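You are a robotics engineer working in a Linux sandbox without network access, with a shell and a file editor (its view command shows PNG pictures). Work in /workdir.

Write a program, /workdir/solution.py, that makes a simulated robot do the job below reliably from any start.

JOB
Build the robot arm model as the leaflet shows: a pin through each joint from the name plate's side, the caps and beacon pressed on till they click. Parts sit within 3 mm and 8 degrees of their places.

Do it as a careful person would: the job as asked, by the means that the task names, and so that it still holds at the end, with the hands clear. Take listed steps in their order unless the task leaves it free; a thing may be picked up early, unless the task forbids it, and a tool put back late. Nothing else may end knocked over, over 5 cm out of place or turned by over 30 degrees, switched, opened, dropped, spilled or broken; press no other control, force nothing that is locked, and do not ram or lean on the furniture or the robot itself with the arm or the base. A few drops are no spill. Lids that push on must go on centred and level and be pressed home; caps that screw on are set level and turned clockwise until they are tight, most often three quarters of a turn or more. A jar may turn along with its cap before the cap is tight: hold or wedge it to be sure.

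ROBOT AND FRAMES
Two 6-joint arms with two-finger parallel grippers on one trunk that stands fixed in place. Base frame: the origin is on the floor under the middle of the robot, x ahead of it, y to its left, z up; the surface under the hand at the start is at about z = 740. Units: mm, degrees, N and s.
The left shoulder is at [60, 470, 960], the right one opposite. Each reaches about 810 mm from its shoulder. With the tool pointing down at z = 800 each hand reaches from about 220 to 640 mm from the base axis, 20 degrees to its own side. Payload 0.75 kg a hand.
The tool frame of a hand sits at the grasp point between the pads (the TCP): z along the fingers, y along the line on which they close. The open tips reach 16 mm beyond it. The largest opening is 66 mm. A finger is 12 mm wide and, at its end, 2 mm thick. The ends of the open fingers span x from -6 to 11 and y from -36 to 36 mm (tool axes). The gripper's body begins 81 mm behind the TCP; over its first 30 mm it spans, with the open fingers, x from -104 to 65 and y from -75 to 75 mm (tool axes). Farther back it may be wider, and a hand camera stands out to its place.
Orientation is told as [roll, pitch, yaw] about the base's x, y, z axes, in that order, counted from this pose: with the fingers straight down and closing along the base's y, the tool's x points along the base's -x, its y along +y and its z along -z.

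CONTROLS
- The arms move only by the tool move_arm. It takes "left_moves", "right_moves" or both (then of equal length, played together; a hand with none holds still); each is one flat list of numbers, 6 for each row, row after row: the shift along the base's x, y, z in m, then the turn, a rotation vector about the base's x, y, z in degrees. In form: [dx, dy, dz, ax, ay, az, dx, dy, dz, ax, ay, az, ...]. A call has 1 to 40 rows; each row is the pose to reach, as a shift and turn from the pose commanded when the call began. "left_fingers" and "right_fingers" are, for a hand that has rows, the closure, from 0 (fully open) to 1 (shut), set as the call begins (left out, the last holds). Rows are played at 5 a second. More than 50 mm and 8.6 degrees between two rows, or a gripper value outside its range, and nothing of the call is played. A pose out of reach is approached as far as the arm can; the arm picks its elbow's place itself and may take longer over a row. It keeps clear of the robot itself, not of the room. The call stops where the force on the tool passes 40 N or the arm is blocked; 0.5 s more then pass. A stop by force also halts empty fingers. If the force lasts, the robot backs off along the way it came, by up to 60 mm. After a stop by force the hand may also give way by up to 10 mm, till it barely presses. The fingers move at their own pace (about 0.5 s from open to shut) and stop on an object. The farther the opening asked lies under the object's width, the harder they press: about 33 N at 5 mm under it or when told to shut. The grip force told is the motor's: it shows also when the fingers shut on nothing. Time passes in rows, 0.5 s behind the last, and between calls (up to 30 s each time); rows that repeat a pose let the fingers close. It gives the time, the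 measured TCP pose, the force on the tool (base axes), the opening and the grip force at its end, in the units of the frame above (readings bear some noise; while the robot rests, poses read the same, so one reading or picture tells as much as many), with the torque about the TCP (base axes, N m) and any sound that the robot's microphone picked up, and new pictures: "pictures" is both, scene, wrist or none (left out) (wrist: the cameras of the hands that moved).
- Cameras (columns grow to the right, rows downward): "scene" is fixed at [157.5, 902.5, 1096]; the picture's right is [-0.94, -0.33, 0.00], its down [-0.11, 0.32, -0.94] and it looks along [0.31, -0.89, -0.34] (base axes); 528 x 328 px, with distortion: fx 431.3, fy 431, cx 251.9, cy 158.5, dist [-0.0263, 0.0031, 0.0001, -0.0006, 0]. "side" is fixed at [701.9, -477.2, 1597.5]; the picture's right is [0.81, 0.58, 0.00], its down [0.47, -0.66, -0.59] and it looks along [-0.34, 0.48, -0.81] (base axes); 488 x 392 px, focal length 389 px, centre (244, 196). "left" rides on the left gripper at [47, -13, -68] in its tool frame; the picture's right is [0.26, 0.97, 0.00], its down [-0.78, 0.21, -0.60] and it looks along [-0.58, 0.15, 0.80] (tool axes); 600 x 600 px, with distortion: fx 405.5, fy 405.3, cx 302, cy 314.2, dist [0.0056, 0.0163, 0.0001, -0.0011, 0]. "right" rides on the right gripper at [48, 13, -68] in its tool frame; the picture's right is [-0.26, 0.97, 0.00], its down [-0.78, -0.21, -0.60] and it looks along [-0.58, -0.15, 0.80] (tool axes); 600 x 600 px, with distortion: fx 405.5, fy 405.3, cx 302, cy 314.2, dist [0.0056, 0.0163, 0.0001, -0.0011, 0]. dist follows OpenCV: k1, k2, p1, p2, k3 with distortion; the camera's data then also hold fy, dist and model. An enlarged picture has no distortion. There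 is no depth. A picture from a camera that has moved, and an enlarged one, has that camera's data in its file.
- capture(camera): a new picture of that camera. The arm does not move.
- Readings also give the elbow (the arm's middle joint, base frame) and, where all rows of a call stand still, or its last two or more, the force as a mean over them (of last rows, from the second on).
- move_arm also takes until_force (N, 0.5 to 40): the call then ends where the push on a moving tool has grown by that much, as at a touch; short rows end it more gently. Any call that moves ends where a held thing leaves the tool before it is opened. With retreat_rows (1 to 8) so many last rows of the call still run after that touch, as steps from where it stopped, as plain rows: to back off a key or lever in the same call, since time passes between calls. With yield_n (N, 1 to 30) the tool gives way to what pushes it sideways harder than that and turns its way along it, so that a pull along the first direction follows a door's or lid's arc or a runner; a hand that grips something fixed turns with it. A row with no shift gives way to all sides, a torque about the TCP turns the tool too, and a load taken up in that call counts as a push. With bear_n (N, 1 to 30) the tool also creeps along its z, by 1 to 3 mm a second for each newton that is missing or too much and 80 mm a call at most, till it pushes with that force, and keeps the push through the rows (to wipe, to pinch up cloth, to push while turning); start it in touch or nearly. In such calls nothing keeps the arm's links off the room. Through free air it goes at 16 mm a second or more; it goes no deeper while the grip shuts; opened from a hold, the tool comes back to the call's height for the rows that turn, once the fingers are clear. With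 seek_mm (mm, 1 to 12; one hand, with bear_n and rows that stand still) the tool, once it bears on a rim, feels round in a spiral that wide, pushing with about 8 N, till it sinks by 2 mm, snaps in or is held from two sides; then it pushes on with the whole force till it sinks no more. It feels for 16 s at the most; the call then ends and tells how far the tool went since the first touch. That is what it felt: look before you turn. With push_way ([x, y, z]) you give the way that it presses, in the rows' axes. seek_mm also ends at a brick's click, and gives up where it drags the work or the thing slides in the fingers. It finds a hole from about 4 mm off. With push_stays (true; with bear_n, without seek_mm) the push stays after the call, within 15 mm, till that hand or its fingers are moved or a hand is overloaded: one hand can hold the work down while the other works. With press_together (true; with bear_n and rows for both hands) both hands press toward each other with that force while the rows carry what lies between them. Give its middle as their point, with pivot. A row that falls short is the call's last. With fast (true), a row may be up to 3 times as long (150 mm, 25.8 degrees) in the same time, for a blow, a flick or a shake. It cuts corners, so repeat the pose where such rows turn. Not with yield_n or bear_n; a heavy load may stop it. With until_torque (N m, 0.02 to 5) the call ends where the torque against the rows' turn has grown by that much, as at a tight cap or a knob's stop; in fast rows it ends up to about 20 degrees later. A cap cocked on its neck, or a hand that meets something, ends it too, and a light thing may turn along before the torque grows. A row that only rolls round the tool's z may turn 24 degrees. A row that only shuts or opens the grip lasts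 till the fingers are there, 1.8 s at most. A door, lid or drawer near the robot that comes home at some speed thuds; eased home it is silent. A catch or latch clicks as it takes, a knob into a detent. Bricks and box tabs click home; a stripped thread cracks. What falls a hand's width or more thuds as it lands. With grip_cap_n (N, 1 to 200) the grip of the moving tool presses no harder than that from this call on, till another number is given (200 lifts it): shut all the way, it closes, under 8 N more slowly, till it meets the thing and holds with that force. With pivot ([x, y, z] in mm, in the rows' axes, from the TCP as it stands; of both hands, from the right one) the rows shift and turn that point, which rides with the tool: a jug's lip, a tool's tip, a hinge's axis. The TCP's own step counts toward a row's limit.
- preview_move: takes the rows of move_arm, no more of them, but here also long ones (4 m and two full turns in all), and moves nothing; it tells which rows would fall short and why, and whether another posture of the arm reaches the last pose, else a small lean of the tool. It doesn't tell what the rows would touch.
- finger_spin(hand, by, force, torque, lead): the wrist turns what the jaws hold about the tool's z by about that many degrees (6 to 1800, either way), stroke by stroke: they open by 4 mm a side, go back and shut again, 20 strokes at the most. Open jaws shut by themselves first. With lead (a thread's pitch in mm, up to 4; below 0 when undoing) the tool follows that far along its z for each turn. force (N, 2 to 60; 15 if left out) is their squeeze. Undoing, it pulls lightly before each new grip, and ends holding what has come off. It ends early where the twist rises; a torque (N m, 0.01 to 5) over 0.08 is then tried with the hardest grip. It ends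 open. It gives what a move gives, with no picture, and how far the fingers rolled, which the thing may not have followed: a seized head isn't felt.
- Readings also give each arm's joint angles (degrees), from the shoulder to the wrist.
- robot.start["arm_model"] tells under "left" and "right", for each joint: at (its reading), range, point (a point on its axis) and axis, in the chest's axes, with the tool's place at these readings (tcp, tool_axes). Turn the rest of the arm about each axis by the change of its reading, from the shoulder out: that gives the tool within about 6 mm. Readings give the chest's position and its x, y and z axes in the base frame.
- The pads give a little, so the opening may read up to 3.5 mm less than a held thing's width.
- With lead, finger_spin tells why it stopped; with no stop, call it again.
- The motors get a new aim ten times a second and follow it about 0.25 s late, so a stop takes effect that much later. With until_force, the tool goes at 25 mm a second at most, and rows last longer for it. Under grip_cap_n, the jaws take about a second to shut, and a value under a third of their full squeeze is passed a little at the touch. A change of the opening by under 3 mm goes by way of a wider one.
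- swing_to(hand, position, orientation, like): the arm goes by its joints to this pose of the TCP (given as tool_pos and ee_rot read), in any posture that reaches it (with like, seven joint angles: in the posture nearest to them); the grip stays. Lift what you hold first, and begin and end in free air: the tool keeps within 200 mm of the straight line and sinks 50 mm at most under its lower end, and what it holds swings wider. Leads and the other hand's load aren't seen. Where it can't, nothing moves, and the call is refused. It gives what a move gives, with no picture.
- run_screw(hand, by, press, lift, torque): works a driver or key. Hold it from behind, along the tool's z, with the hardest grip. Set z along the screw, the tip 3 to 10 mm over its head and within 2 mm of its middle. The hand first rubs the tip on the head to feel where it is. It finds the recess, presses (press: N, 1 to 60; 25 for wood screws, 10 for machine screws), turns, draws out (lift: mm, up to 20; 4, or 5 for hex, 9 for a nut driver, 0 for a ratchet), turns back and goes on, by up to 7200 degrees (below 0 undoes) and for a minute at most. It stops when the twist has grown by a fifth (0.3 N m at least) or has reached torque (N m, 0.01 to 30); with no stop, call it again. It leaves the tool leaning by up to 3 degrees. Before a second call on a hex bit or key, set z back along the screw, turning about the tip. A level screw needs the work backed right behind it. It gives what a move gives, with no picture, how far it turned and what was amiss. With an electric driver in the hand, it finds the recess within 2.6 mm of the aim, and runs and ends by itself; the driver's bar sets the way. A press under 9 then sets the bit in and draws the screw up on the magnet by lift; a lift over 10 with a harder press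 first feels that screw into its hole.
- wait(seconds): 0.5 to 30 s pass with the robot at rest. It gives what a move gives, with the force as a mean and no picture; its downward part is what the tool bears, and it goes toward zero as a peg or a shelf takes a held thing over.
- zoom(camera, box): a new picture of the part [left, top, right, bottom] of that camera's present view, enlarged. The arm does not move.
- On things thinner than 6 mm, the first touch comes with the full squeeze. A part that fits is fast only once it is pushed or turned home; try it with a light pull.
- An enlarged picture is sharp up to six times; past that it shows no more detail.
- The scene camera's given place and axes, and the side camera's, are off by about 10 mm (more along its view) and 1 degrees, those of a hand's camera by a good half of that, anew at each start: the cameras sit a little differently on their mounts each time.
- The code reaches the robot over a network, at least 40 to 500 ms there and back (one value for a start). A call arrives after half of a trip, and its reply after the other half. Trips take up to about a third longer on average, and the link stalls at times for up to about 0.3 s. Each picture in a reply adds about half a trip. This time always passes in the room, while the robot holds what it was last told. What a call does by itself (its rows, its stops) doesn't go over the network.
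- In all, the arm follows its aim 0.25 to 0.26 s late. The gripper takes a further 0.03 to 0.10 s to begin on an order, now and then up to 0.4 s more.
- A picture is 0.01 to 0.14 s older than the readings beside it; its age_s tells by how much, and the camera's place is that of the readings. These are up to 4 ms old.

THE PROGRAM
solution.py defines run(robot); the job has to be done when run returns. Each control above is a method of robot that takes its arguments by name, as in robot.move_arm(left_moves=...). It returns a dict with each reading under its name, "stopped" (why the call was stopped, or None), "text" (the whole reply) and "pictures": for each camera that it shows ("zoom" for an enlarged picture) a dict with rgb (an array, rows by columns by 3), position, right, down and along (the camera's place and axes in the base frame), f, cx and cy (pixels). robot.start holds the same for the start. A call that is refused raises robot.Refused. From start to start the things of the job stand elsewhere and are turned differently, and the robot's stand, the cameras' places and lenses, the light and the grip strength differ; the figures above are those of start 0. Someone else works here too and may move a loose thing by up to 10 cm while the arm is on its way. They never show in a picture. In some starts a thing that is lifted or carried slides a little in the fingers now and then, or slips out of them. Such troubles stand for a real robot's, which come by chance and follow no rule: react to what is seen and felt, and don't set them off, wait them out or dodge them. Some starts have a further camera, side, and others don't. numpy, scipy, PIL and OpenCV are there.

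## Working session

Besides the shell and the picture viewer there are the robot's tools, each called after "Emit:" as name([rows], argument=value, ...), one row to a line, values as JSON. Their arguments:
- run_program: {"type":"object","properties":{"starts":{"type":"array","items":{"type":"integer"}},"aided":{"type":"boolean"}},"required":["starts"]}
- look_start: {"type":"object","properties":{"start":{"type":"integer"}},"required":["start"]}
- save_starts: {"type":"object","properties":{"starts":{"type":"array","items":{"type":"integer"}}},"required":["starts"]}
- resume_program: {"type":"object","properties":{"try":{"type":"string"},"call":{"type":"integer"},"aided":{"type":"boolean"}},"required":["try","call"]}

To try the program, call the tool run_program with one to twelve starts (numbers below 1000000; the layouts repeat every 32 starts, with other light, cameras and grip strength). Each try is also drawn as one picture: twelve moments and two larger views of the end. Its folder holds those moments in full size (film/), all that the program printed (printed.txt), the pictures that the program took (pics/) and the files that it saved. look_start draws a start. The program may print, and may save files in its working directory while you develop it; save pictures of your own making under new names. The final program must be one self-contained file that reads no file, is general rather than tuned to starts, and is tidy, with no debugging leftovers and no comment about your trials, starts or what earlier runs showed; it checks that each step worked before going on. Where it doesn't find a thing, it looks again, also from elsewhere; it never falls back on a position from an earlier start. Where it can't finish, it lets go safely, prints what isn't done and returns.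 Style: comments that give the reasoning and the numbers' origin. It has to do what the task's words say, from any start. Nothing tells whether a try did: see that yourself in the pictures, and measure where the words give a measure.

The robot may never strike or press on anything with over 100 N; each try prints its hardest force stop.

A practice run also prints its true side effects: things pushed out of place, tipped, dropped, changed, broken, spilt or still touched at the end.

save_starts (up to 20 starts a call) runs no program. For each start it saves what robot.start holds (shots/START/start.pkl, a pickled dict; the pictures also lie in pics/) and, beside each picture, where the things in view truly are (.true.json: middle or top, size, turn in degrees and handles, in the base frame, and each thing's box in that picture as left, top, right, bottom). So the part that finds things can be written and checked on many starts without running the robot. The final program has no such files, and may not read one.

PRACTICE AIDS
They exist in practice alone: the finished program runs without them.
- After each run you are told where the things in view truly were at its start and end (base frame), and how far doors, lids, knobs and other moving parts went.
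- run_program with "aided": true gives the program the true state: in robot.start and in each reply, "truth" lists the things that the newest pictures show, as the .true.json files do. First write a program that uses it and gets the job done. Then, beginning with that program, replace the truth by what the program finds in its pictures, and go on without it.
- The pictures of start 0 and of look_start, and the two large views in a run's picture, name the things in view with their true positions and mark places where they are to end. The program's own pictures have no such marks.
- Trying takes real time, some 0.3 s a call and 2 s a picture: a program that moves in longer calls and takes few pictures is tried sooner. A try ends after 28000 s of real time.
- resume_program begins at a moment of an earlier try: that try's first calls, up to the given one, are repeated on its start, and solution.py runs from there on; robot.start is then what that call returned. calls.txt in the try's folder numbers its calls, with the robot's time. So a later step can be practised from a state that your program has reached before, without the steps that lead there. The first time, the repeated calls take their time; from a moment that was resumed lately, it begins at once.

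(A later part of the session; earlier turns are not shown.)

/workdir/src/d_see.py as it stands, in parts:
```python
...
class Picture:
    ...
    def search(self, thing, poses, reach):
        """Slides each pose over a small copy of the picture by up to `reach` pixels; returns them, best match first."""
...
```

```bash
cd /workdir && cat > dev/dv.py <<'EOF'
import glob,re,sys,collections,numpy as np
N=0;out=[];loc=collections.defaultdict(list)
for run in sorted(sum((glob.glob(f'/workdir/runs/{r}_*') for r in sys.argv[1].split(',')),[])):
    prev=None;want=None
    for l in open(run+'/log.txt'):
        w=l.split()
        if len(w)>3 and w[2]=='locate': want=''.join(x[:3] for x in w[3:]);k=0;sc=[]
        if len(w)>3 and w[2]=='look':
            d={a:(None if b=='None' else int(float(b))) for a,b in re.findall(r'\*(\w+):(-?[\w.]+)',l)};n=int(w[0])
            if want and k<2:
                m=re.search(r'[ *]'+want+r':(-?\d+)',l);sc.append(m and int(m[1]));k+=1
                if k==2: loc[want].append(f"{sc[0]},{sc[1]}".replace('None','-'))
            if prev and prev[0]==n-1:
                N+=1
                for a in d:
                    x,y=prev[1].get(a),d[a]
                    if x is not None and y is not None and min(x,y)<22: out.append(f'{run[23:]}:{n}:{a}:{x}/{y}')
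            prev=n,d
print(N,' '.join(out))
for k,v in loc.items(): print(k,' '.join(v[:60]))
EOF
python dev/dv.py 036,039,042,043; awk '$1>=405 && $1<=470' runs/043_start98/log.txt | cut -c1-150 | grep -v sits | head -44; awk '$1>=640 && $1<=660' runs/043_start103/log.txt | cut -c1-170 | grep -v sits | head -20
```

```text
4863 14:390:upparm:0/81 14:396:upparm:8/83 16:194:mot:51/0 24:346:for:21/67 27:444:grihea:49/20 27:447:grihea:48/17 27:450:grihea:53/19 27:513:grihea:36/20 27:528:grihea:36/19 27:543:grihea:35/14 27:558:grihea:39/15 27:559:grihea:15/39 29:661:grihea:35/16 74:626:grihea:49/11 91:487:for:11/55 111:367:upparm:68/1 111:370:upparm:41/1 111:373:upparm:73/3 111:376:upparm:50/2 111:379:upparm:55/2 111:382:upparm:54/2 111:387:for:10/2
bas -,- -,- 48,- -,- -,- -,- -,- -,- -,- -,- -,- -,- -,- -,- -,- -,- -,- -,- -,- -,- -,52 -,43 -,- -,- -,- -,- -,- -,44 -,- -,- -,- -,- -,- -,- -,- -,- -,- -,- -,- -,- -,- -,- -,- -,- -,- -,- -,- -,- -,- -,- -,- -,- -,- -,- -,- -,- -,- -,- -,- -,-
bea 80,93 86,87 92,86 76,87
for 3,3 4,4 81,73 80,84 2,4 17,10 18,12 18,13 15,15 12,22 68,71 83,74 10,8
sho 74,77 72,74 77,73 72,78 77,69 72,79 78,71 73,78 78,72 74,79 84,80 72,78 79,74 2,1 -,4 -,50 73,77 76,79 32,27 57,51 55,28 34,18 34,23
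upparm 10,16 71,76 75,77 78,68 74,79 81,73 75,76 81,70 75,78 79,72 75,67 82,60 84,64 73,75 -,8 65,86 -,- 17,24 20,8 18,2 2,2 2,2 11,3
mot 2,2 32,30 10,2 -,57
cou 66,67 -,53 67,66 80,69 81,70 80,69 81,68 81,70 81,69 4,2 76,66 27,12 80,63 -,- -,- 23,47 -,16 55,19 24,14 27,28 5,6 55,32 2,1 93,48
rin 84,84 80,66 -,- -,- -,- -,- -,- -,- -,-
cub 83,72 68,76 77,65 66,74 76,66 66,73 76,65 65,73 76,66 77,72 80,68 72,74 8,10
grihea 72,71 28,33 72,73 74,70 75,72 76,72 71,63 72,77 10,10 7,8 78,78
innfin 14,18
outfin 1,1
shopin -,10 -,37
shocap 31,- -,47 90,50 30,14
elbpin -,-
elbcap 20,32
fintra -,-
407 809s    look l bas:63 for:69 *elbpin:84 shocap:87 elbcap:85
409 812s    look l bas:71 for:76 innfin:73 *elbpin:86 shocap:92 elbcap:85
411 816s pinched 46.4
411 816s pressed elbow cap 1
414 820s    look l bas:67 for:70 shocap:91 *elbcap:88
414 820s CHECKPOINT counterweight cpu 94
414 820s plan counterweight [1.7] [('right', 20, 25, 26)]
417 830s    look r wripin:53 *cou:60
419 832s    look r *cou:11
419 832s TROUBLE the counterweight is not where it was
419 832s CHECKPOINT counterweight shaken cpu 95
420 835s CHECKPOINT counterweight cpu 95
420 835s locate counterweight
422 838s    look r pintra:63 wripin:48 wricap:85 cou:2
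424 842s    look r wripin:58 wricap:81 cou:1
424 842s found counterweight [ 484. -144.  747.] [ 0. -0.  1.]
424 842s CHECKPOINT counterweight cpu 96
424 842s plan counterweight [1.7] [('right', 20, 25, 26)]
426 846s    look r *cou:57
426 846s stray counterweight 37 [  3.   -1.9   4.7  -5.9 -11.7  -0.2]
426 846s TROUBLE the counterweight is not where it was
426 846s CHECKPOINT counterweight shaken cpu 97
427 847s CHECKPOINT counterweight cpu 97
427 847s locate counterweight
429 850s    look r pintra:57 wripin:63 wricap:87 cou:93
431 854s    look r pintra:64 wripin:57 cub:77 cou:48
431 854s CHECKPOINT counterweight cpu 98
431 854s plan counterweight [1.5] [('right', 20, 15, 26)]
433 858s    look r wricap:79 *cou:88
435 860s    look r *cou:82
437 864s grip counterweight [-0.2  0.3 -0.9 -0.  -0.  -0.1] 18.5
441 876s    look r bas:74 *for:66 grihea:62 innfin:61 *cou:76
442 876s    look l pintra:54 bas:61 *for:60 upparm:62 nampla:64 bea:87 shocap:85 elbcap:89 *cou:52
442 876s at [-5.   1.  25.9] [-0.8 10.2  0. ] [-5.2 -6.9 -1.8]
442 876s TROUBLE the right arm cannot go straight there
442 876s CHECKPOINT counterweight shaken cpu 100
442 876s TROUBLE the right arm cannot go straight there
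442 876s CHECKPOINT counterweight shaken cpu 100
442 876s locate base
445 884s    look l sho:69 innfin:78 outfin:86 mot:69 shocap:61 elbcap:66
447 889s    look l for:85 upparm:70 shopin:73 elbpin:77
449 892s    look l *bas:65 for:87 sho:71 shopin:76 elbpin:79 mot:60
451 896s    look l *bas:73 for:70 sho:54 innfin:67 outfin:66 mot:62 shocap:76 elbcap:62
453 899s    look l *bas:49 for:67 upparm:57 sho:66 grihea:69 innfin:77 mot:70 shocap:67 elbcap:37
644 1332s    look l *outfin:80
644 1332s CHECKPOINT outer finger cpu 177
644 1332s plan outer finger [4.8] [('right', 24, 27, 64)]
647 1343s    look r *outfin:67
649 1346s    look r *outfin:2
649 1346s TROUBLE the outer finger is not where it was
649 1346s CHECKPOINT outer finger shaken cpu 179
650 1349s CHECKPOINT outer finger cpu 179
650 1349s locate outer finger
652 1352s    look r outfin:1
655 1360s    look l fintra:64 outfin:1
655 1360s found outer finger [341. 236. 745.] [-1.  -0.   0.1]
655 1360s CHECKPOINT outer finger cpu 180
655 1360s plan outer finger [inf, 10.7, 6.8] [('left', 14, 3, 51), ('right', 24, 50, 6)]
657 1376s    look l *outfin:84
659 1378s    look l *outfin:81
```

```bash
cd /workdir; wc -l src/*.py; ls; ls dev; ls runs | tail -20
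```

```text
   240 src/a_geom.py
   238 src/b_parts.py
   239 src/c_arm.py
   473 src/d_see.py
   536 src/e_plan.py
   591 src/f_job.py
  2317 total
dev
pics
runs
shots
solution.py
src
start0
D.pkl
basic.py
build.py
c1.py
col.pkl
col.py
col2.py
crop.py
dv.py
f1.py
f2.py
f3.py
f4.py
f5.py
f6.py
f7.py
fit0.py
fw.py
fw2.py
fw3.py
fx.pkl
fx.py
fy.py
fz.py
g1.py
g2.py
g3.py
g4.py
g5.py
go
h.py
js.py
lay.pkl
lay.py
layouts.pkl
lc
lg
lint.py
lw
m1.py
m10.py
m11.py
m2.py
m3.py
m4.py
m5.py
m6.py
m7.py
m8.py
m9.py
mo
mont.py
p1.py
p10.py
p11.py
p12.py
p2.py
p3.py
p4.py
p5.py
p6.py
p7.py
p8.py
p9.py
q.py
rep.py
s1.py
s2.py
sc.py
shapes_fit.py
sm
st
sv.py
t1.py
t10.py
t11.py
t12.py
t2.py
t3.py
t4.py
t5.py
t6.py
t7.py
t8.py
t9.py
tr.py
tt.py
tune.py
v1.py
v2.py
v3.py
v4.py
ways.pkl
wrap.py
x1.py
zc.py
042_start74
042_start83
042_start85
042_start87
042_start90
042_start91
042_start94
042_start95
043_start102
043_start103
043_start105
043_start107
043_start108
043_start109
043_start110
043_start111
043_start112
043_start96
043_start98
043_start99
```

```bash
cd /workdir; cat src/f_job.py | head -420
```

```text
from e_plan import *


# ----------------------------------------------------------------------------
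# The job.
# ----------------------------------------------------------------------------

# Views of the left hand (eye, target, roll) that cover its half of the table twice over; mirrored for the right.
SURVEY = [((280, 130, 1170), (380, 20, 740), 50), ((260, 130, 1160), (310, 80, 740), 60), ((250, 70, 1090), (400, -20, 740), 85),
          ((300, 120, 1170), (640, 0, 790), 50), ((420, 190, 1110), (420, 0, 740), -40), ((400, 260, 1160), (450, 260, 740), -60),
          ((440, 300, 1140), (600, 330, 740), 15), ((330, 230, 1170), (430, 220, 740), 40), ((280, 350, 1170), (330, 350, 740), 30)]
HIDDEN, MISSING, SEEN = range(3)   # what a picture says of a thing; of two pictures the higher counts
CAPPED = 47.0   # from a pin's head to the top of its cap, once that has clicked


class Job:
    def __init__(self, robot):
        self.rig, self.kit = Rig(robot), Kit()
        self.belief, self.planner = Belief(self.kit, self.rig.arms), Planner(self.kit, self.rig.arms)
        self.parked = set()
        self.doubtful = set()   # things that may not be where they are taken to be
        self.unclicked = {*self.kit.caps, self.kit.beacon}
        self.rescued = set()    # parts that were taken out of the growing model's way
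        self.located = None     # the thing that was last looked for on its own
        self.base_placed = False

    def say(self, *words):#DEV
        pass#DEV
    step = trial = say#DEV

    # Getting about

    def back_out(self, arm):
        goal, arm.way_out = arm.way_out, None
        if goal is not None:
            if not arm.held and arm.width < arm.opening - 3:
                self.rig.grip(arm, arm.opening)
            self.rig.line(arm, goal, 9)

    def park(self, arm):
        self.back_out(arm)
        if arm not in self.parked:
            aside = pose(np.diag([-1.0, 1, -1]), (280, 450 * arm.side, 1080))
            self.rig.travel(arm, self.planner.route(arm, aside, arm.width))
            self.parked.add(arm)

    def go(self, arm, goal, width=None, alone=True):
        """Takes a hand to a pose; if `alone`, the other one first gets out of its way."""
        if alone:
            self.park(self.rig.other(arm))
        self.back_out(arm)
        route = self.planner.route(arm, goal, max(arm.width, width or 0))
        self.parked.discard(arm)
        self.rig.travel(arm, route, width)

    # Looking

    def picture(self, arm, round_about=None):
        """A hand camera's whole view, or the 150 mm round about a point, enlarged."""
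        robot, corner, size = self.rig.robot, np.zeros(2), SIZE
        if round_about is not None:
            lens, point = robot.start["pictures"][arm.name], apply(inv(arm.tool @ arm.mount), round_about)
            scale = lens["f"] / max(point[2], 50)
            size = min(round(150 * scale), SIZE)
            corner = np.clip(point[:2] * scale + (lens["cx"], lens["cy"]) - size / 2, 0, SIZE - size).round()
        first = arm.white is None
        picture = Picture(arm, robot.zoom(camera=arm.name, box=[int(v) for v in (*corner, *corner + size)])["pictures"]["zoom"])
        if first:
            self.belief.observe(picture, arm.jaws, 0.1)
        picture.blank_hands(self.rig.other(arm))
        return picture

    def study(self, picture, *wanted):
        """Learns from all that a picture shows, the largest things first.  Returns a verdict on each wanted thing."""
        belief, verdicts = self.belief, dict.fromkeys(wanted, HIDDEN)
        self.last = picture, {}#DEV
        for thing in sorted(self.planner.others(self.kit.leaflet), key=lambda t: -t.shape.radius):
            keen = any(thing in (t, t.chain[-1]) for t in wanted)
            if keen or norm(thing.middle - picture.pose[:3, 3]) < 0.8 * picture.f:
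                if keen and len(thing.rests) > 1 and not thing.parent:
                    belief.reconsider(picture, thing)
                score = belief.observe(picture, thing, 0.3 if not keen else 0.12 if thing.mate else 0.05, keen)
                self.last[1][thing] = score#DEV
                if score is not None and score > belief.LIKELY:
                    verdicts[thing] = SEEN
                elif score is not None and belief.share_shown(picture, thing) > (0.3 if keen else 0.6):
                    verdicts[thing] = MISSING
                    self.doubtful |= {thing} if score < 0.17 and not thing.parent else set()
        return [verdicts[thing] for thing in wanted]

    def look(self, arm, *wanted, point=None, blind=False):
        """Whether the first wanted thing is seen (or, if `blind` will do, hidden) and none is missing.

        The hand's own camera tells, and the other's too if that watches a point.
        """
        picture, helper = self.picture(arm), self.rig.other(arm)
        verdicts = self.study(picture, *wanted)
        if point is not None and helper not in self.parked:
            before = wanted[0].local
            verdicts = np.maximum(verdicts, self.study(self.picture(helper, point), *wanted))
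            if differ(before, wanted[0].local, 2.5, 6):   # the second view alone does not tell how far along its line of sight
                self.belief.observe(picture, wanted[0], 0.12)
        return MISSING not in verdicts and (blind or verdicts[0] == SEEN)

    def watch(self, arm, point, *things):
        """Brings the free hand to where it sees the other one's work from aside; a single camera judges depth poorly."""
        other = self.rig.other(arm)
        with contextlib.suppress(Trouble):
            self.go(arm, self.planner.viewpoint(point, 260, [arm], things, [(other.tool @ other.mount)[:3, 3]])[1], OPEN, alone=False)

    def views(self, point, distance, count, *things):
        """Pictures of a place from different sides."""
        eyes = []
        for _ in range(count):
            arm, tool = self.planner.viewpoint(point, distance, [arm for arm in self.rig.arms if not arm.held], things, eyes)
            self.go(arm, tool, OPEN)
            eyes.append((tool @ arm.mount)[:3, 3])
            yield self.picture(arm)

    def survey(self, astray=0.0):
        pictures = []
        self.empty_hands()
        for arm in self.rig.arms:
            mirror = np.array([1, arm.side, 1])
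            for eye, target, roll in SURVEY:
                with contextlib.suppress(Trouble):
                    eye = eye + astray * RANDOM.uniform((-0.5, -0.5, -1), (1, 1, 0))
                    self.go(arm, facing(arm, eye * mirror, target * mirror, roll * arm.side), OPEN)
                    pictures.append(self.picture(arm))
        return pictures

    def take_stock(self):
        """Finds all things; the base comes first, since it calibrates both arms against each other."""
        kit, belief = self.kit, self.belief
        for arm in self.rig.arms:
            self.rig.regain_aim(arm)
        for astray in (0, 40, 60):
            pictures = self.survey(astray)
            if any(belief.find(kit.base, [picture], 15, 5) for picture in pictures):
                break
        else:
            raise Trouble("the base is not to be seen")
        for picture in pictures:
            belief.observe(picture, kit.base, 0.4)
        belief.find_leaflet(kit.leaflet, pictures)
        for thing in (kit.finger_tray, kit.pin_tray, *kit.cradles, kit.shoulder, kit.forearm, kit.upper_arm, kit.head,
                      kit.ring, kit.cube, kit.beacon, kit.motor, kit.weight):
            if thing in kit.cradles:
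                tray, cradle = kit.cradles[thing]
                if not tray.known:
                    self.locate(tray)
                belief.put(thing, tray, tray.pose @ cradle, 1, 2)
            else:
                score = (#DEV
                belief.find_anyhow(thing, pictures)
                )#DEV
                self.say("found", thing.name, round(100 * score), thing.known and (thing.middle.round(), thing.pose[2, :3].round(2)))#DEV
            for picture in pictures if thing.known else ():
                belief.observe(picture, thing, 0.4)
        for part in kit.parts:
            if part.known and not part.parent:
                belief.settle(part)

    def locate(self, thing):
        """Finds a thing again: where it was, round about there, and at last all over the table."""
        belief, pictures, self.located = self.belief, [], thing
        self.doubtful.discard(thing)
        self.say("locate", thing.name)#DEV
        if thing.known:
            belief.shake(thing, (5, 5, 1), (1, 1, 5))
            with contextlib.suppress(Trouble):
                for picture in self.views(thing.middle, 230 + thing.shape.radius, 2):
                    pictures.append(picture)
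                    self.study(picture)
            if len(pictures) == 2 and all((belief.observe(picture, thing) or 0) > belief.SURE for picture in pictures):
                return
        if not (pictures and belief.find_anyhow(thing, pictures)) and not belief.find_anyhow(thing, pictures + self.survey(40)):
            if thing.mate:
                thing.allow_any_rest()
            raise Trouble(f"the {thing.name} is not to be found")
        self.say("found", thing.name, thing.middle.round(), thing.pose[2, :3].round(2))#DEV
        self.doubtful.discard(thing)

    def sits(self, part):
        """Whether a part is in its seat, with a margin on what the job allows.  A pin has yet to be pushed home with its cap."""
        off = own_step(part.twin_near(part.goal, part.pose), part.pose)
        self.say("sits", part.name, off)#DEV
        short = 5 if part in self.unclicked else 14 if self.kit.cap_of.get(part) in self.unclicked else 2.2
        return norm(off[:2]) < 2.5 and off[2] < short and norm(off[3:]) < (12 if part in self.unclicked else 6.5)

    def lose(self, part):
        """Takes it that a part, and all that it carries, is loose and may have fallen."""
        for thing, where in [(t, t.pose) for t in self.kit.parts if part in t.chain]:
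            self.belief.put(thing, None, where, 2, 3)
            thing.allow_any_rest()
            self.doubtful.add(thing)
            if thing in (*self.kit.caps, self.kit.beacon):
                self.unclicked.add(thing)

    def inspect(self):
        """Looks the model over from several sides; a part that is missing or out of its seat has to be fitted again."""
        base, belief = self.kit.base, self.belief
        scores = {part: [] for part in self.kit.parts if base in part.chain}
        if not scores:
            return
        belief.loosen(base)
        for part in scores:
            belief.shake(part, (0.5, 0.5, 2), 1, part.goal)
        for picture in self.views(apply(base.pose, (30, 0, 90)), 270, 4):
            self.study(picture, base)
            for part, seen in scores.items():
                seen += [belief.match(picture, part).score] if belief.share_shown(picture, part) > 0.3 else []
        for part, seen in scores.items():
            if base in part.chain and (max(seen, default=1) < 0.28 or not self.sits(part)):
                self.say("UNSEAT", part.name, seen)#DEV
                self.lose(part)

    # Handling

    def reach_for(self, thing, leg, alone=True):
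        """Brings the open fingers round a thing, looking at it on the way; returns the pose that they were to take."""
        arm, grasp, root = leg.arm, leg.grasp, thing.chain[-1]

        def tool(back):
            return thing.twin_near(thing.pose, leg.first @ inv(grasp.tool)) @ grasp.tool @ shift(z=-back)

        self.go(arm, tool(STAND_OFF), grasp.opening, alone)
        arm.way_out, arm.opening = tool(STAND_OFF), grasp.opening
        for back, pace in ((26, 12), (0, 6)):
            self.belief.shake(thing if root in self.rig.arms else root, (1.5, 1.5, 0.3), (0.5, 0.5, 2))
            if not self.look(arm, thing) or differ(tool(0), leg.first, 14, 8) and root not in self.rig.arms:
                self.doubtful |= {thing, root} if root not in self.rig.arms else set()
                raise Trouble(f"the {thing.name} is not where it was")
            if back and gap(arm.tool, tool(STAND_OFF))[0] > 6:
                self.rig.line(arm, tool(STAND_OFF))
            self.rig.line(arm, tool(back), pace)
        for _ in range(2):
            if gap(arm.tool, tool(0))[0] > 1.3:
                self.rig.line(arm, tool(0))
        arm.way_out = tool(STAND_OFF)
        return tool(0)

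    def grip(self, thing, leg, alone=True):
        meant = self.reach_for(thing, leg, alone)
        self.rig.grip(leg.arm, 0)
        self.say("grip", thing.name, own_step(leg.arm.tool, meant), leg.arm.width)#DEV
        if not -4 < leg.arm.width - leg.grasp.width < 0.5 + leg.grasp.slack:
            self.doubtful.add(thing)
            raise Trouble(f"the fingers shut to {leg.arm.width:.0f} mm on the {thing.name}")
        return meant

    def take_hold(self, thing, leg):
        """Picks a thing up, or takes it from the other hand."""
        arm, other = leg.arm, self.rig.other(leg.arm)
        meant = self.grip(thing, leg, alone=not other.held)
        squared = stepped(arm.tool, own_step(arm.tool, meant) * (1, 0, 1, 0, 1, 0))   # the pads centre and square what they grip
        self.belief.put(thing, arm, squared @ inv(meant) @ thing.pose, 0.3 + leg.grasp.slack / 4, 0.7 + leg.grasp.slack, arm.pads)
        arm.held, arm.way_out = thing, None
        if other.held:
            other.held = None
            self.let_go(other)
        else:
            self.rig.line(arm, moved(arm.tool, 50 * Z))

    def let_go(self, arm):
        """The fingers first open just enough to free the thing, so that it cannot spring away if it is under strain."""
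        if arm.held:
            self.belief.put(arm.held, None, arm.held.pose, 2, 3)
        arm.held, arm.way_out = None, arm.tool @ shift(z=-STAND_OFF)
        self.rig.grip(arm, arm.width + 3.5 if arm.width + 7 < arm.opening else arm.opening)
        self.back_out(arm)

    def see_in_hand(self, arm, mm, degrees, *more, point=None):
        """Measures how a thing is held, allowing that it has slid so far in the fingers."""
        self.belief.shake(arm.held, (mm, mm / 8, mm), (degrees / 8, degrees, degrees / 8), arm.pads)
        if not self.look(arm, arm.held, *more, point=point, blind=True):
            raise Trouble(f"the {arm.held.name}{' or its place' * len(more)} is not to be seen")

    def lay_down(self, leg):
        arm, thing = leg.arm, leg.arm.held

        def tool(above):
            return moved(thing.twin_near(leg.station.pose, leg.last @ thing.local) @ inv(thing.local), above * Z)

        self.go(arm, tool(50))
        with contextlib.suppress(Trouble):
            self.see_in_hand(arm, 2, 5)
        arm.way_out = tool(50)
        self.rig.line(arm, tool(0.3), 6, free=False)
        self.let_go(arm)
        if not self.look(arm, thing):
            self.doubtful.add(thing)

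    def put_aside(self, arm):
        """Lays down what a hand holds, however it holds it."""
        thing, planner = arm.held, self.planner
        with contextlib.suppress(Trouble):
            self.see_in_hand(arm, 2, 5)
        askew = [rot(Y, lean) @ thing.pose[:3, :3] for lean in (-40, 0, 40)]
        for apart, rests, above in ((APART, None, 0), (0, None, 0), (0, None, 6), (0, askew, 0), (0, askew, 20)):
            for leg in planner.carry(thing, choice_of_grasps(thing), planner.free_stations(thing, apart, rests, above))[0]:
                self.lay_down(leg)
                if rests or above:
                    self.lose(thing)
                return
        raise Trouble(f"there is no place to lay down the {thing.name}")

    def empty_hands(self, but=None):
        for arm in self.rig.arms:
            if arm.held not in (None, but):
                self.put_aside(arm)

    def move_aside(self, thing):
        """Moves a loose part to a free place; where that cannot be done yet, a part that hinders it."""
        for part in self.planner.lying_on(thing) or [thing, *self.planner.loose_parts(thing)[:2]]:
            for leg in self.planner.way_aside(part):
                self.say("aside", part.name, leg.arm.name, leg.grasp.slack)#DEV
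                self.take_hold(part, leg)
                return self.put_aside(leg.arm)
        self.draw_nearer(thing)

    def draw_nearer(self, part):
        """The pads have more friction on a part than the table has, so it follows fingertips that bear on it."""
        self.doubtful.add(part)
        leg, way = self.planner.stroke(part)
        arm, bearing = leg.arm, moved(self.reach_for(part, leg), -10 * Z)
        self.rig.line(arm, bearing, 3, free=False)
        self.say("stroke", arm.force, own_step(bearing, arm.tool))#DEV
        self.rig.line(arm, moved(bearing, way), 5, bearing, free=False)
        self.say("stroke", arm.force, own_step(moved(bearing, way), arm.tool))#DEV
        self.belief.put(part, None, moved(part.pose, way), (10, 10, 1), (1, 1, 10))
        arm.way_out = arm.tool @ shift(z=-STAND_OFF)

    def place_base(self):
        """Slides the base, which is too heavy to lift, to where both hands can work on it."""
        base, planner = self.kit.base, self.planner
        self.empty_hands()
        path, blockers = planner.base_way()
        planner.base_path = path[2::3]
        self.say("base way", apply(path[-1], base.shape.middle)[:2], heading(path[-1][:, 0]), [b.name for b in blockers])#DEV
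        if blockers:
            return self.move_aside(blockers[0])
        while differ(base.pose, path[-1], 8, 4) and not self.base_placed:
            handle, leg, count = planner.drag(path)
            arm = leg.arm
            self.grip(handle, leg)
            hold = inv(base.pose) @ arm.tool
            for k, goal in enumerate(path[:count], 1):
                if k in (20, 40, count) or differ(base.pose, goal, 40, 20):
                    grip = level(inv(base.pose) @ arm.tool @ inv(hold)) @ hold
                    try:
                        self.rig.line(arm, goal @ grip, 8, free=False)
                    finally:
                        arm.way_out = arm.tool @ shift(z=-STAND_OFF)
                        self.belief.put(base, None, level(arm.tool @ inv(grip), TABLE), (2, 2, 0.3), (0.3, 0.3, 6), handle.pose)
                    if not self.look(arm, base):
                        raise Trouble("the base has not followed the hand")
                    self.say("drag", k, own_step(goal, base.pose), arm.force, arm.width)#DEV
            self.back_out(arm)
            self.belief.put(base, None, level(base.pose, TABLE), (2, 2, 0.1), (0.05, 0.05, 2))
            self.look(arm, base)
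            self.base_placed, path = count == len(path), path[min(count, len(path) - 1):]
        self.base_placed, planner.base_path = True, []
        self.locate(base)

    # Fitting

    def poke(self, thing, arms):
        """Sets the fingertips against a round part in its seat and eases it home; the hand stays there."""
        leg = self.planner.poke(thing, arms)
        arm = leg.arm

        def tool(short):
            return thing.twin_near(thing.goal, leg.first @ inv(leg.grasp.tool)) @ shift(z=short) @ leg.grasp.tool

        start = tool(thing.short) @ shift(z=-STAND_OFF)
        self.go(arm, start, leg.grasp.opening, alone=len(arms) > 1)
        arm.way_out, arm.opening = start, leg.grasp.opening
        self.look(arm, thing, thing.mate)
        self.rig.line(arm, tool(thing.short + 6))
        self.look(arm, thing, thing.mate)
        self.say("poke", thing.name, thing.short, angle(leg.first[:3, 2], -Z))#DEV
        self.rig.line(arm, tool(-0.5), 2, free=False)
        self.belief.loosen(self.kit.base)
        return arm

    def press_down(self, arm):
        """Pushes till a click is heard, which takes some 17 N.  The arm is a spring of 0.5 to 1.3 N/mm: pressing is aiming lower."""
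        aim, clicks = arm.tool, self.rig.clicks
        for lower in (8, 6, 5, 5, 5, 5):
            if self.rig.clicks == clicks and arm.force[2] < 28:
                start, aim = aim, moved(aim, -lower * Z)
                self.rig.line(arm, aim, 3, start, free=False)
                self.say("press", lower, arm.force, self.rig.clicks - clicks)#DEV
        self.rig.line(arm, arm.tool, 3, aim, free=False)
        self.say("eased", arm.force)#DEV
        self.belief.shake(self.kit.base, (4, 4, 0), (0, 0, 2))

    def insert(self, leg):
        """Lines a held part up with its seat by eye, and feeds it in by steps, watching whether it goes."""
        arm, part, kit, rig = leg.arm, leg.arm.held, self.kit, self.rig
        gate, hover = apply(part.goal, part.tip + part.depth * Z), norm(leg.station.away)
        end = 1.5 if part in (*kit.pins, *kit.caps, kit.beacon) else 0.5
        # A finger that rubs its slot's inner wall drags the head down and onto itself, and locks; the outer wall gives way.
        outward = 1.2 * (part in kit.fingers)

        def tool(short):
            return moved(part.twin_near(part.goal, leg.last @ part.local) @ inv(part.local), part.goal[:3, :3] @ (outward, 0, short))

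        def measure(mm, degrees):
            """How far the part's tip is off its line, how far short of its seat, and how the part is tilted."""
            self.see_in_hand(arm, mm, degrees, part.mate, point=gate)
            T = inv(part.goal) @ part.twin_near(part.pose, part.goal)
            x, y, z = apply(T, part.tip) - part.tip
            self.say("at", np.array([x, y, z]), rotvec(T), arm.force)#DEV
            return math.hypot(x - outward, y), z, angle(T[:3, 2], Z)

        def feed(radius):
            for _ in range(5):
                rig.line(arm, tool(part.depth + 5), 6)
```

```bash
cd /workdir; cat src/f_job.py | tail -n +421
```

```text
                aside, left, tilt = measure(0.3, 0.7)
                if aside < 1.5:
                    break
            # From here on the line is kept: the mate gives way to the part, and to keep following it would bend the model over.
            seated, stalls = tool(0), 0
            while left > end + 1.5 and aside < 6 and stalls < 3:
                step, axis = left - end if left < end + 16 else 12, part.goal[:3, 2]
                start = moved(seated, axis * (axis @ (arm.tool - seated)[:3, 3]))
                rig.wiggle(arm, start, moved(start, -step * axis), radius)
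                self.belief.loosen(kit.base)
                before, (aside, left, tilt) = left, measure(0.8, 2)
                if before - left < 0.6 * step:   # the joints' friction may swallow a step, but on the rim or cocked it is a jam
                    stalls += 3 if abs(left - part.depth + 0.5) < 1.5 or tilt > (3.5 if part in kit.fingers else 7) else 1
                    seated = seated if part in kit.fingers else between(seated, tool(0), 0.7)
            # A finger that is well in slides home by itself; the name plate wedges in its slot if it is let go leaning far.
            return aside < 6 and left < (32 if part in kit.fingers else min(end + 4, part.depth - 2)) and (tilt < 5.5 or part is not kit.name_plate)

        clicks = rig.clicks
        self.go(arm, tool(hover))
        self.watch(rig.other(arm), gate, part, part.mate)
        measure(2, 5)
        if part in kit.caps:   # the pin slides at a touch, so the other hand has to back it
            self.poke(kit.pin_of[part], [rig.other(arm)])
            measure(0.3, 0.7)
        self.trial(feed, lambda: rig.line(arm, tool(hover)), measure)#DEV
        for radius in (1.0, 1.0, 1.5, 1.5, 2.0):
            arm.way_out = tool(hover)
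            if feed(radius):
                break
            self.say("STUCK")#DEV
            self.back_out(arm)
            self.belief.loosen(kit.base)
            measure(2, 5)
        else:
            raise Trouble(f"the {part.name} does not go into its seat")
        if part is kit.beacon and rig.clicks == clicks:
            self.press_down(arm)
        if rig.clicks > clicks:
            self.unclicked.discard(part)
        self.belief.put(part, part.mate, part.twin_near(part.pose, part.goal), 0, 0)
        arm.held = None
        self.let_go(arm)
        self.back_out(rig.other(arm))
        self.belief.loosen(kit.base)
        self.belief.shake(part, (1, 1, 3), 3, part.goal)
        if not (self.look(arm, part, point=gate) and self.sits(part)):
            raise Trouble(f"the {part.name} does not sit right")

    def press_on(self, part):
        """A cap is squeezed on against its pin's head, which puts no load on the model; the beacon is pushed down."""
        rig, clicks = self.rig, self.rig.clicks
        if part is self.kit.beacon:
            arm = self.poke(part, rig.arms)
            self.press_down(arm)
            self.belief.shake(part, (0.5, 0.5, 2), 1, part.goal)
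            home = self.look(arm, part, part.mate) and part.short < 1   # a click that falls between two calls goes unheard
        else:
            pin = self.kit.pin_of[part]
            bottom = apply(inv(pin.pose) @ part.pose, part.shape.high * Z)[2]
            legs, _ = self.planner.carry(pin, pinches(pin.shape.high[2], bottom), [Station(pin.pose, 0 * Z)], lift=0)
            if not legs:
                raise Trouble(f"no hand gets at the {part.name}")
            arm = legs[0].arm
            self.reach_for(pin, legs[0])
            rig.grip(arm, 0)
            home = CAPPED - 4 < arm.width < CAPPED - 0.9   # the pads give by some 1.4 mm
            self.say("pinched", arm.width)#DEV
        self.say("pressed", part.name, rig.clicks - clicks)#DEV
        if home or rig.clicks > clicks:
            self.unclicked.discard(part)
        self.back_out(arm)
        self.belief.loosen(self.kit.base)
        self.look(arm, part)
        if part in self.unclicked:
            raise Trouble(f"the {part.name} has not clicked")

    def advance(self, part):
        """Takes the next step toward having a part fitted."""
        planner = self.planner
        self.empty_hands(but=part)
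        if part.parent is part.mate:
            return self.press_on(part)
        if not part.known:
            return self.locate(part)
        for later in () if part.parent else planner.walled_in(part):
            for leg in planner.way_aside(later) if later not in self.rescued else ():
                self.say("rescue", later.name)#DEV
                self.rescued.add(later)
                self.take_hold(later, leg)
                return self.put_aside(leg.arm)
        legs = [] if planner.lying_on(part) else planner.way_to_seat(part)
        self.say("plan", part.name, legs and planner.cost, [(l.arm.name, l.grasp.width, round(angle(l.first[:3, 2], -Z)), round(angle(l.last[:3, 2], -Z))) for l in legs])#DEV
        if legs:
            if not legs[0].arm.held:
                self.take_hold(part, legs[0])
            if not legs[0].station:
                self.go(legs[0].arm, legs[0].last)
                self.see_in_hand(legs.pop(0).arm, 2, 5)
                self.take_hold(part, legs[0])
            (self.insert if legs[0].station.mate else self.lay_down)(legs[0])
        elif part.parent in self.rig.arms:
            self.put_aside(part.parent)
        elif part is not self.located:
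            self.locate(part)
        elif any(planner.grips(part, planner.seat(part), arm) for arm in self.rig.arms):
            self.move_aside(part)
        else:
            self.base_placed, planner.work_place = False, RANDOM.normal(WORK_PLACE, WORK_LEEWAY / 2)

    def regroup(self):
        """After a setback: notes what has slipped out of the fingers, and gets both hands out of tight places."""
        for arm in self.rig.arms:
            if arm.held and arm.width < 1:
                thing, arm.held = arm.held, None
                self.belief.put(thing, None, thing.lying(thing.rests[0], thing.middle), 0, 0)
                self.lose(thing)
            self.back_out(arm)

    @property
    def undone(self):
        return [part for part in self.kit.parts if part.parent is not part.mate or part in self.unclicked]

    def build(self):
        steps, setbacks = collections.Counter(), collections.Counter()
        shaken = at_model = inspected = False
        while self.undone or not inspected:
            part = (self.undone or [self.kit.base])[0]
            steps[part] += 1
            if steps[part] > 36:
                raise Trouble(f"it gets no further with the {part.name}")
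            self.step(part, shaken)#DEV
            self.doubtful -= {arm.held for arm in self.rig.arms}
            try:
                if shaken:
                    self.regroup()
                    self.empty_hands(but=part if setbacks[part] % 3 else None)   # every third time with a fresh grip
                    if at_model:
                        self.locate(self.kit.base)
                        self.inspect()
                    shaken = at_model = False
                elif self.doubtful:
                    self.locate(min(self.doubtful, key=self.kit.things.index))
                elif not self.base_placed:
                    self.place_base()
                elif self.undone:
                    inspected = False
                    self.advance(part)
                else:
                    self.inspect()
                    inspected = True
            except Trouble as trouble:
                self.say("TROUBLE", trouble)#DEV
                shaken = True
                setbacks[part] += 1
                at_model |= any(norm((arm.tool[:3, 3] - self.kit.base.middle) * (1, 1, 0.5)) < 160 for arm in self.rig.arms)

    def stand_clear(self):
        for step in (self.regroup, self.empty_hands, *(functools.partial(self.park, arm) for arm in self.rig.arms * 2)):
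            with contextlib.suppress(Trouble):
                step()


def run(robot):
    job = Job(robot)
    try:
        job.take_stock()
        job.build()
    except Trouble as trouble:
        print(f"Stopped: {trouble}.")
    job.stand_clear()
    print("Not fitted: " + ", ".join(part.name for part in job.undone) if job.undone else "The model is built.")
```

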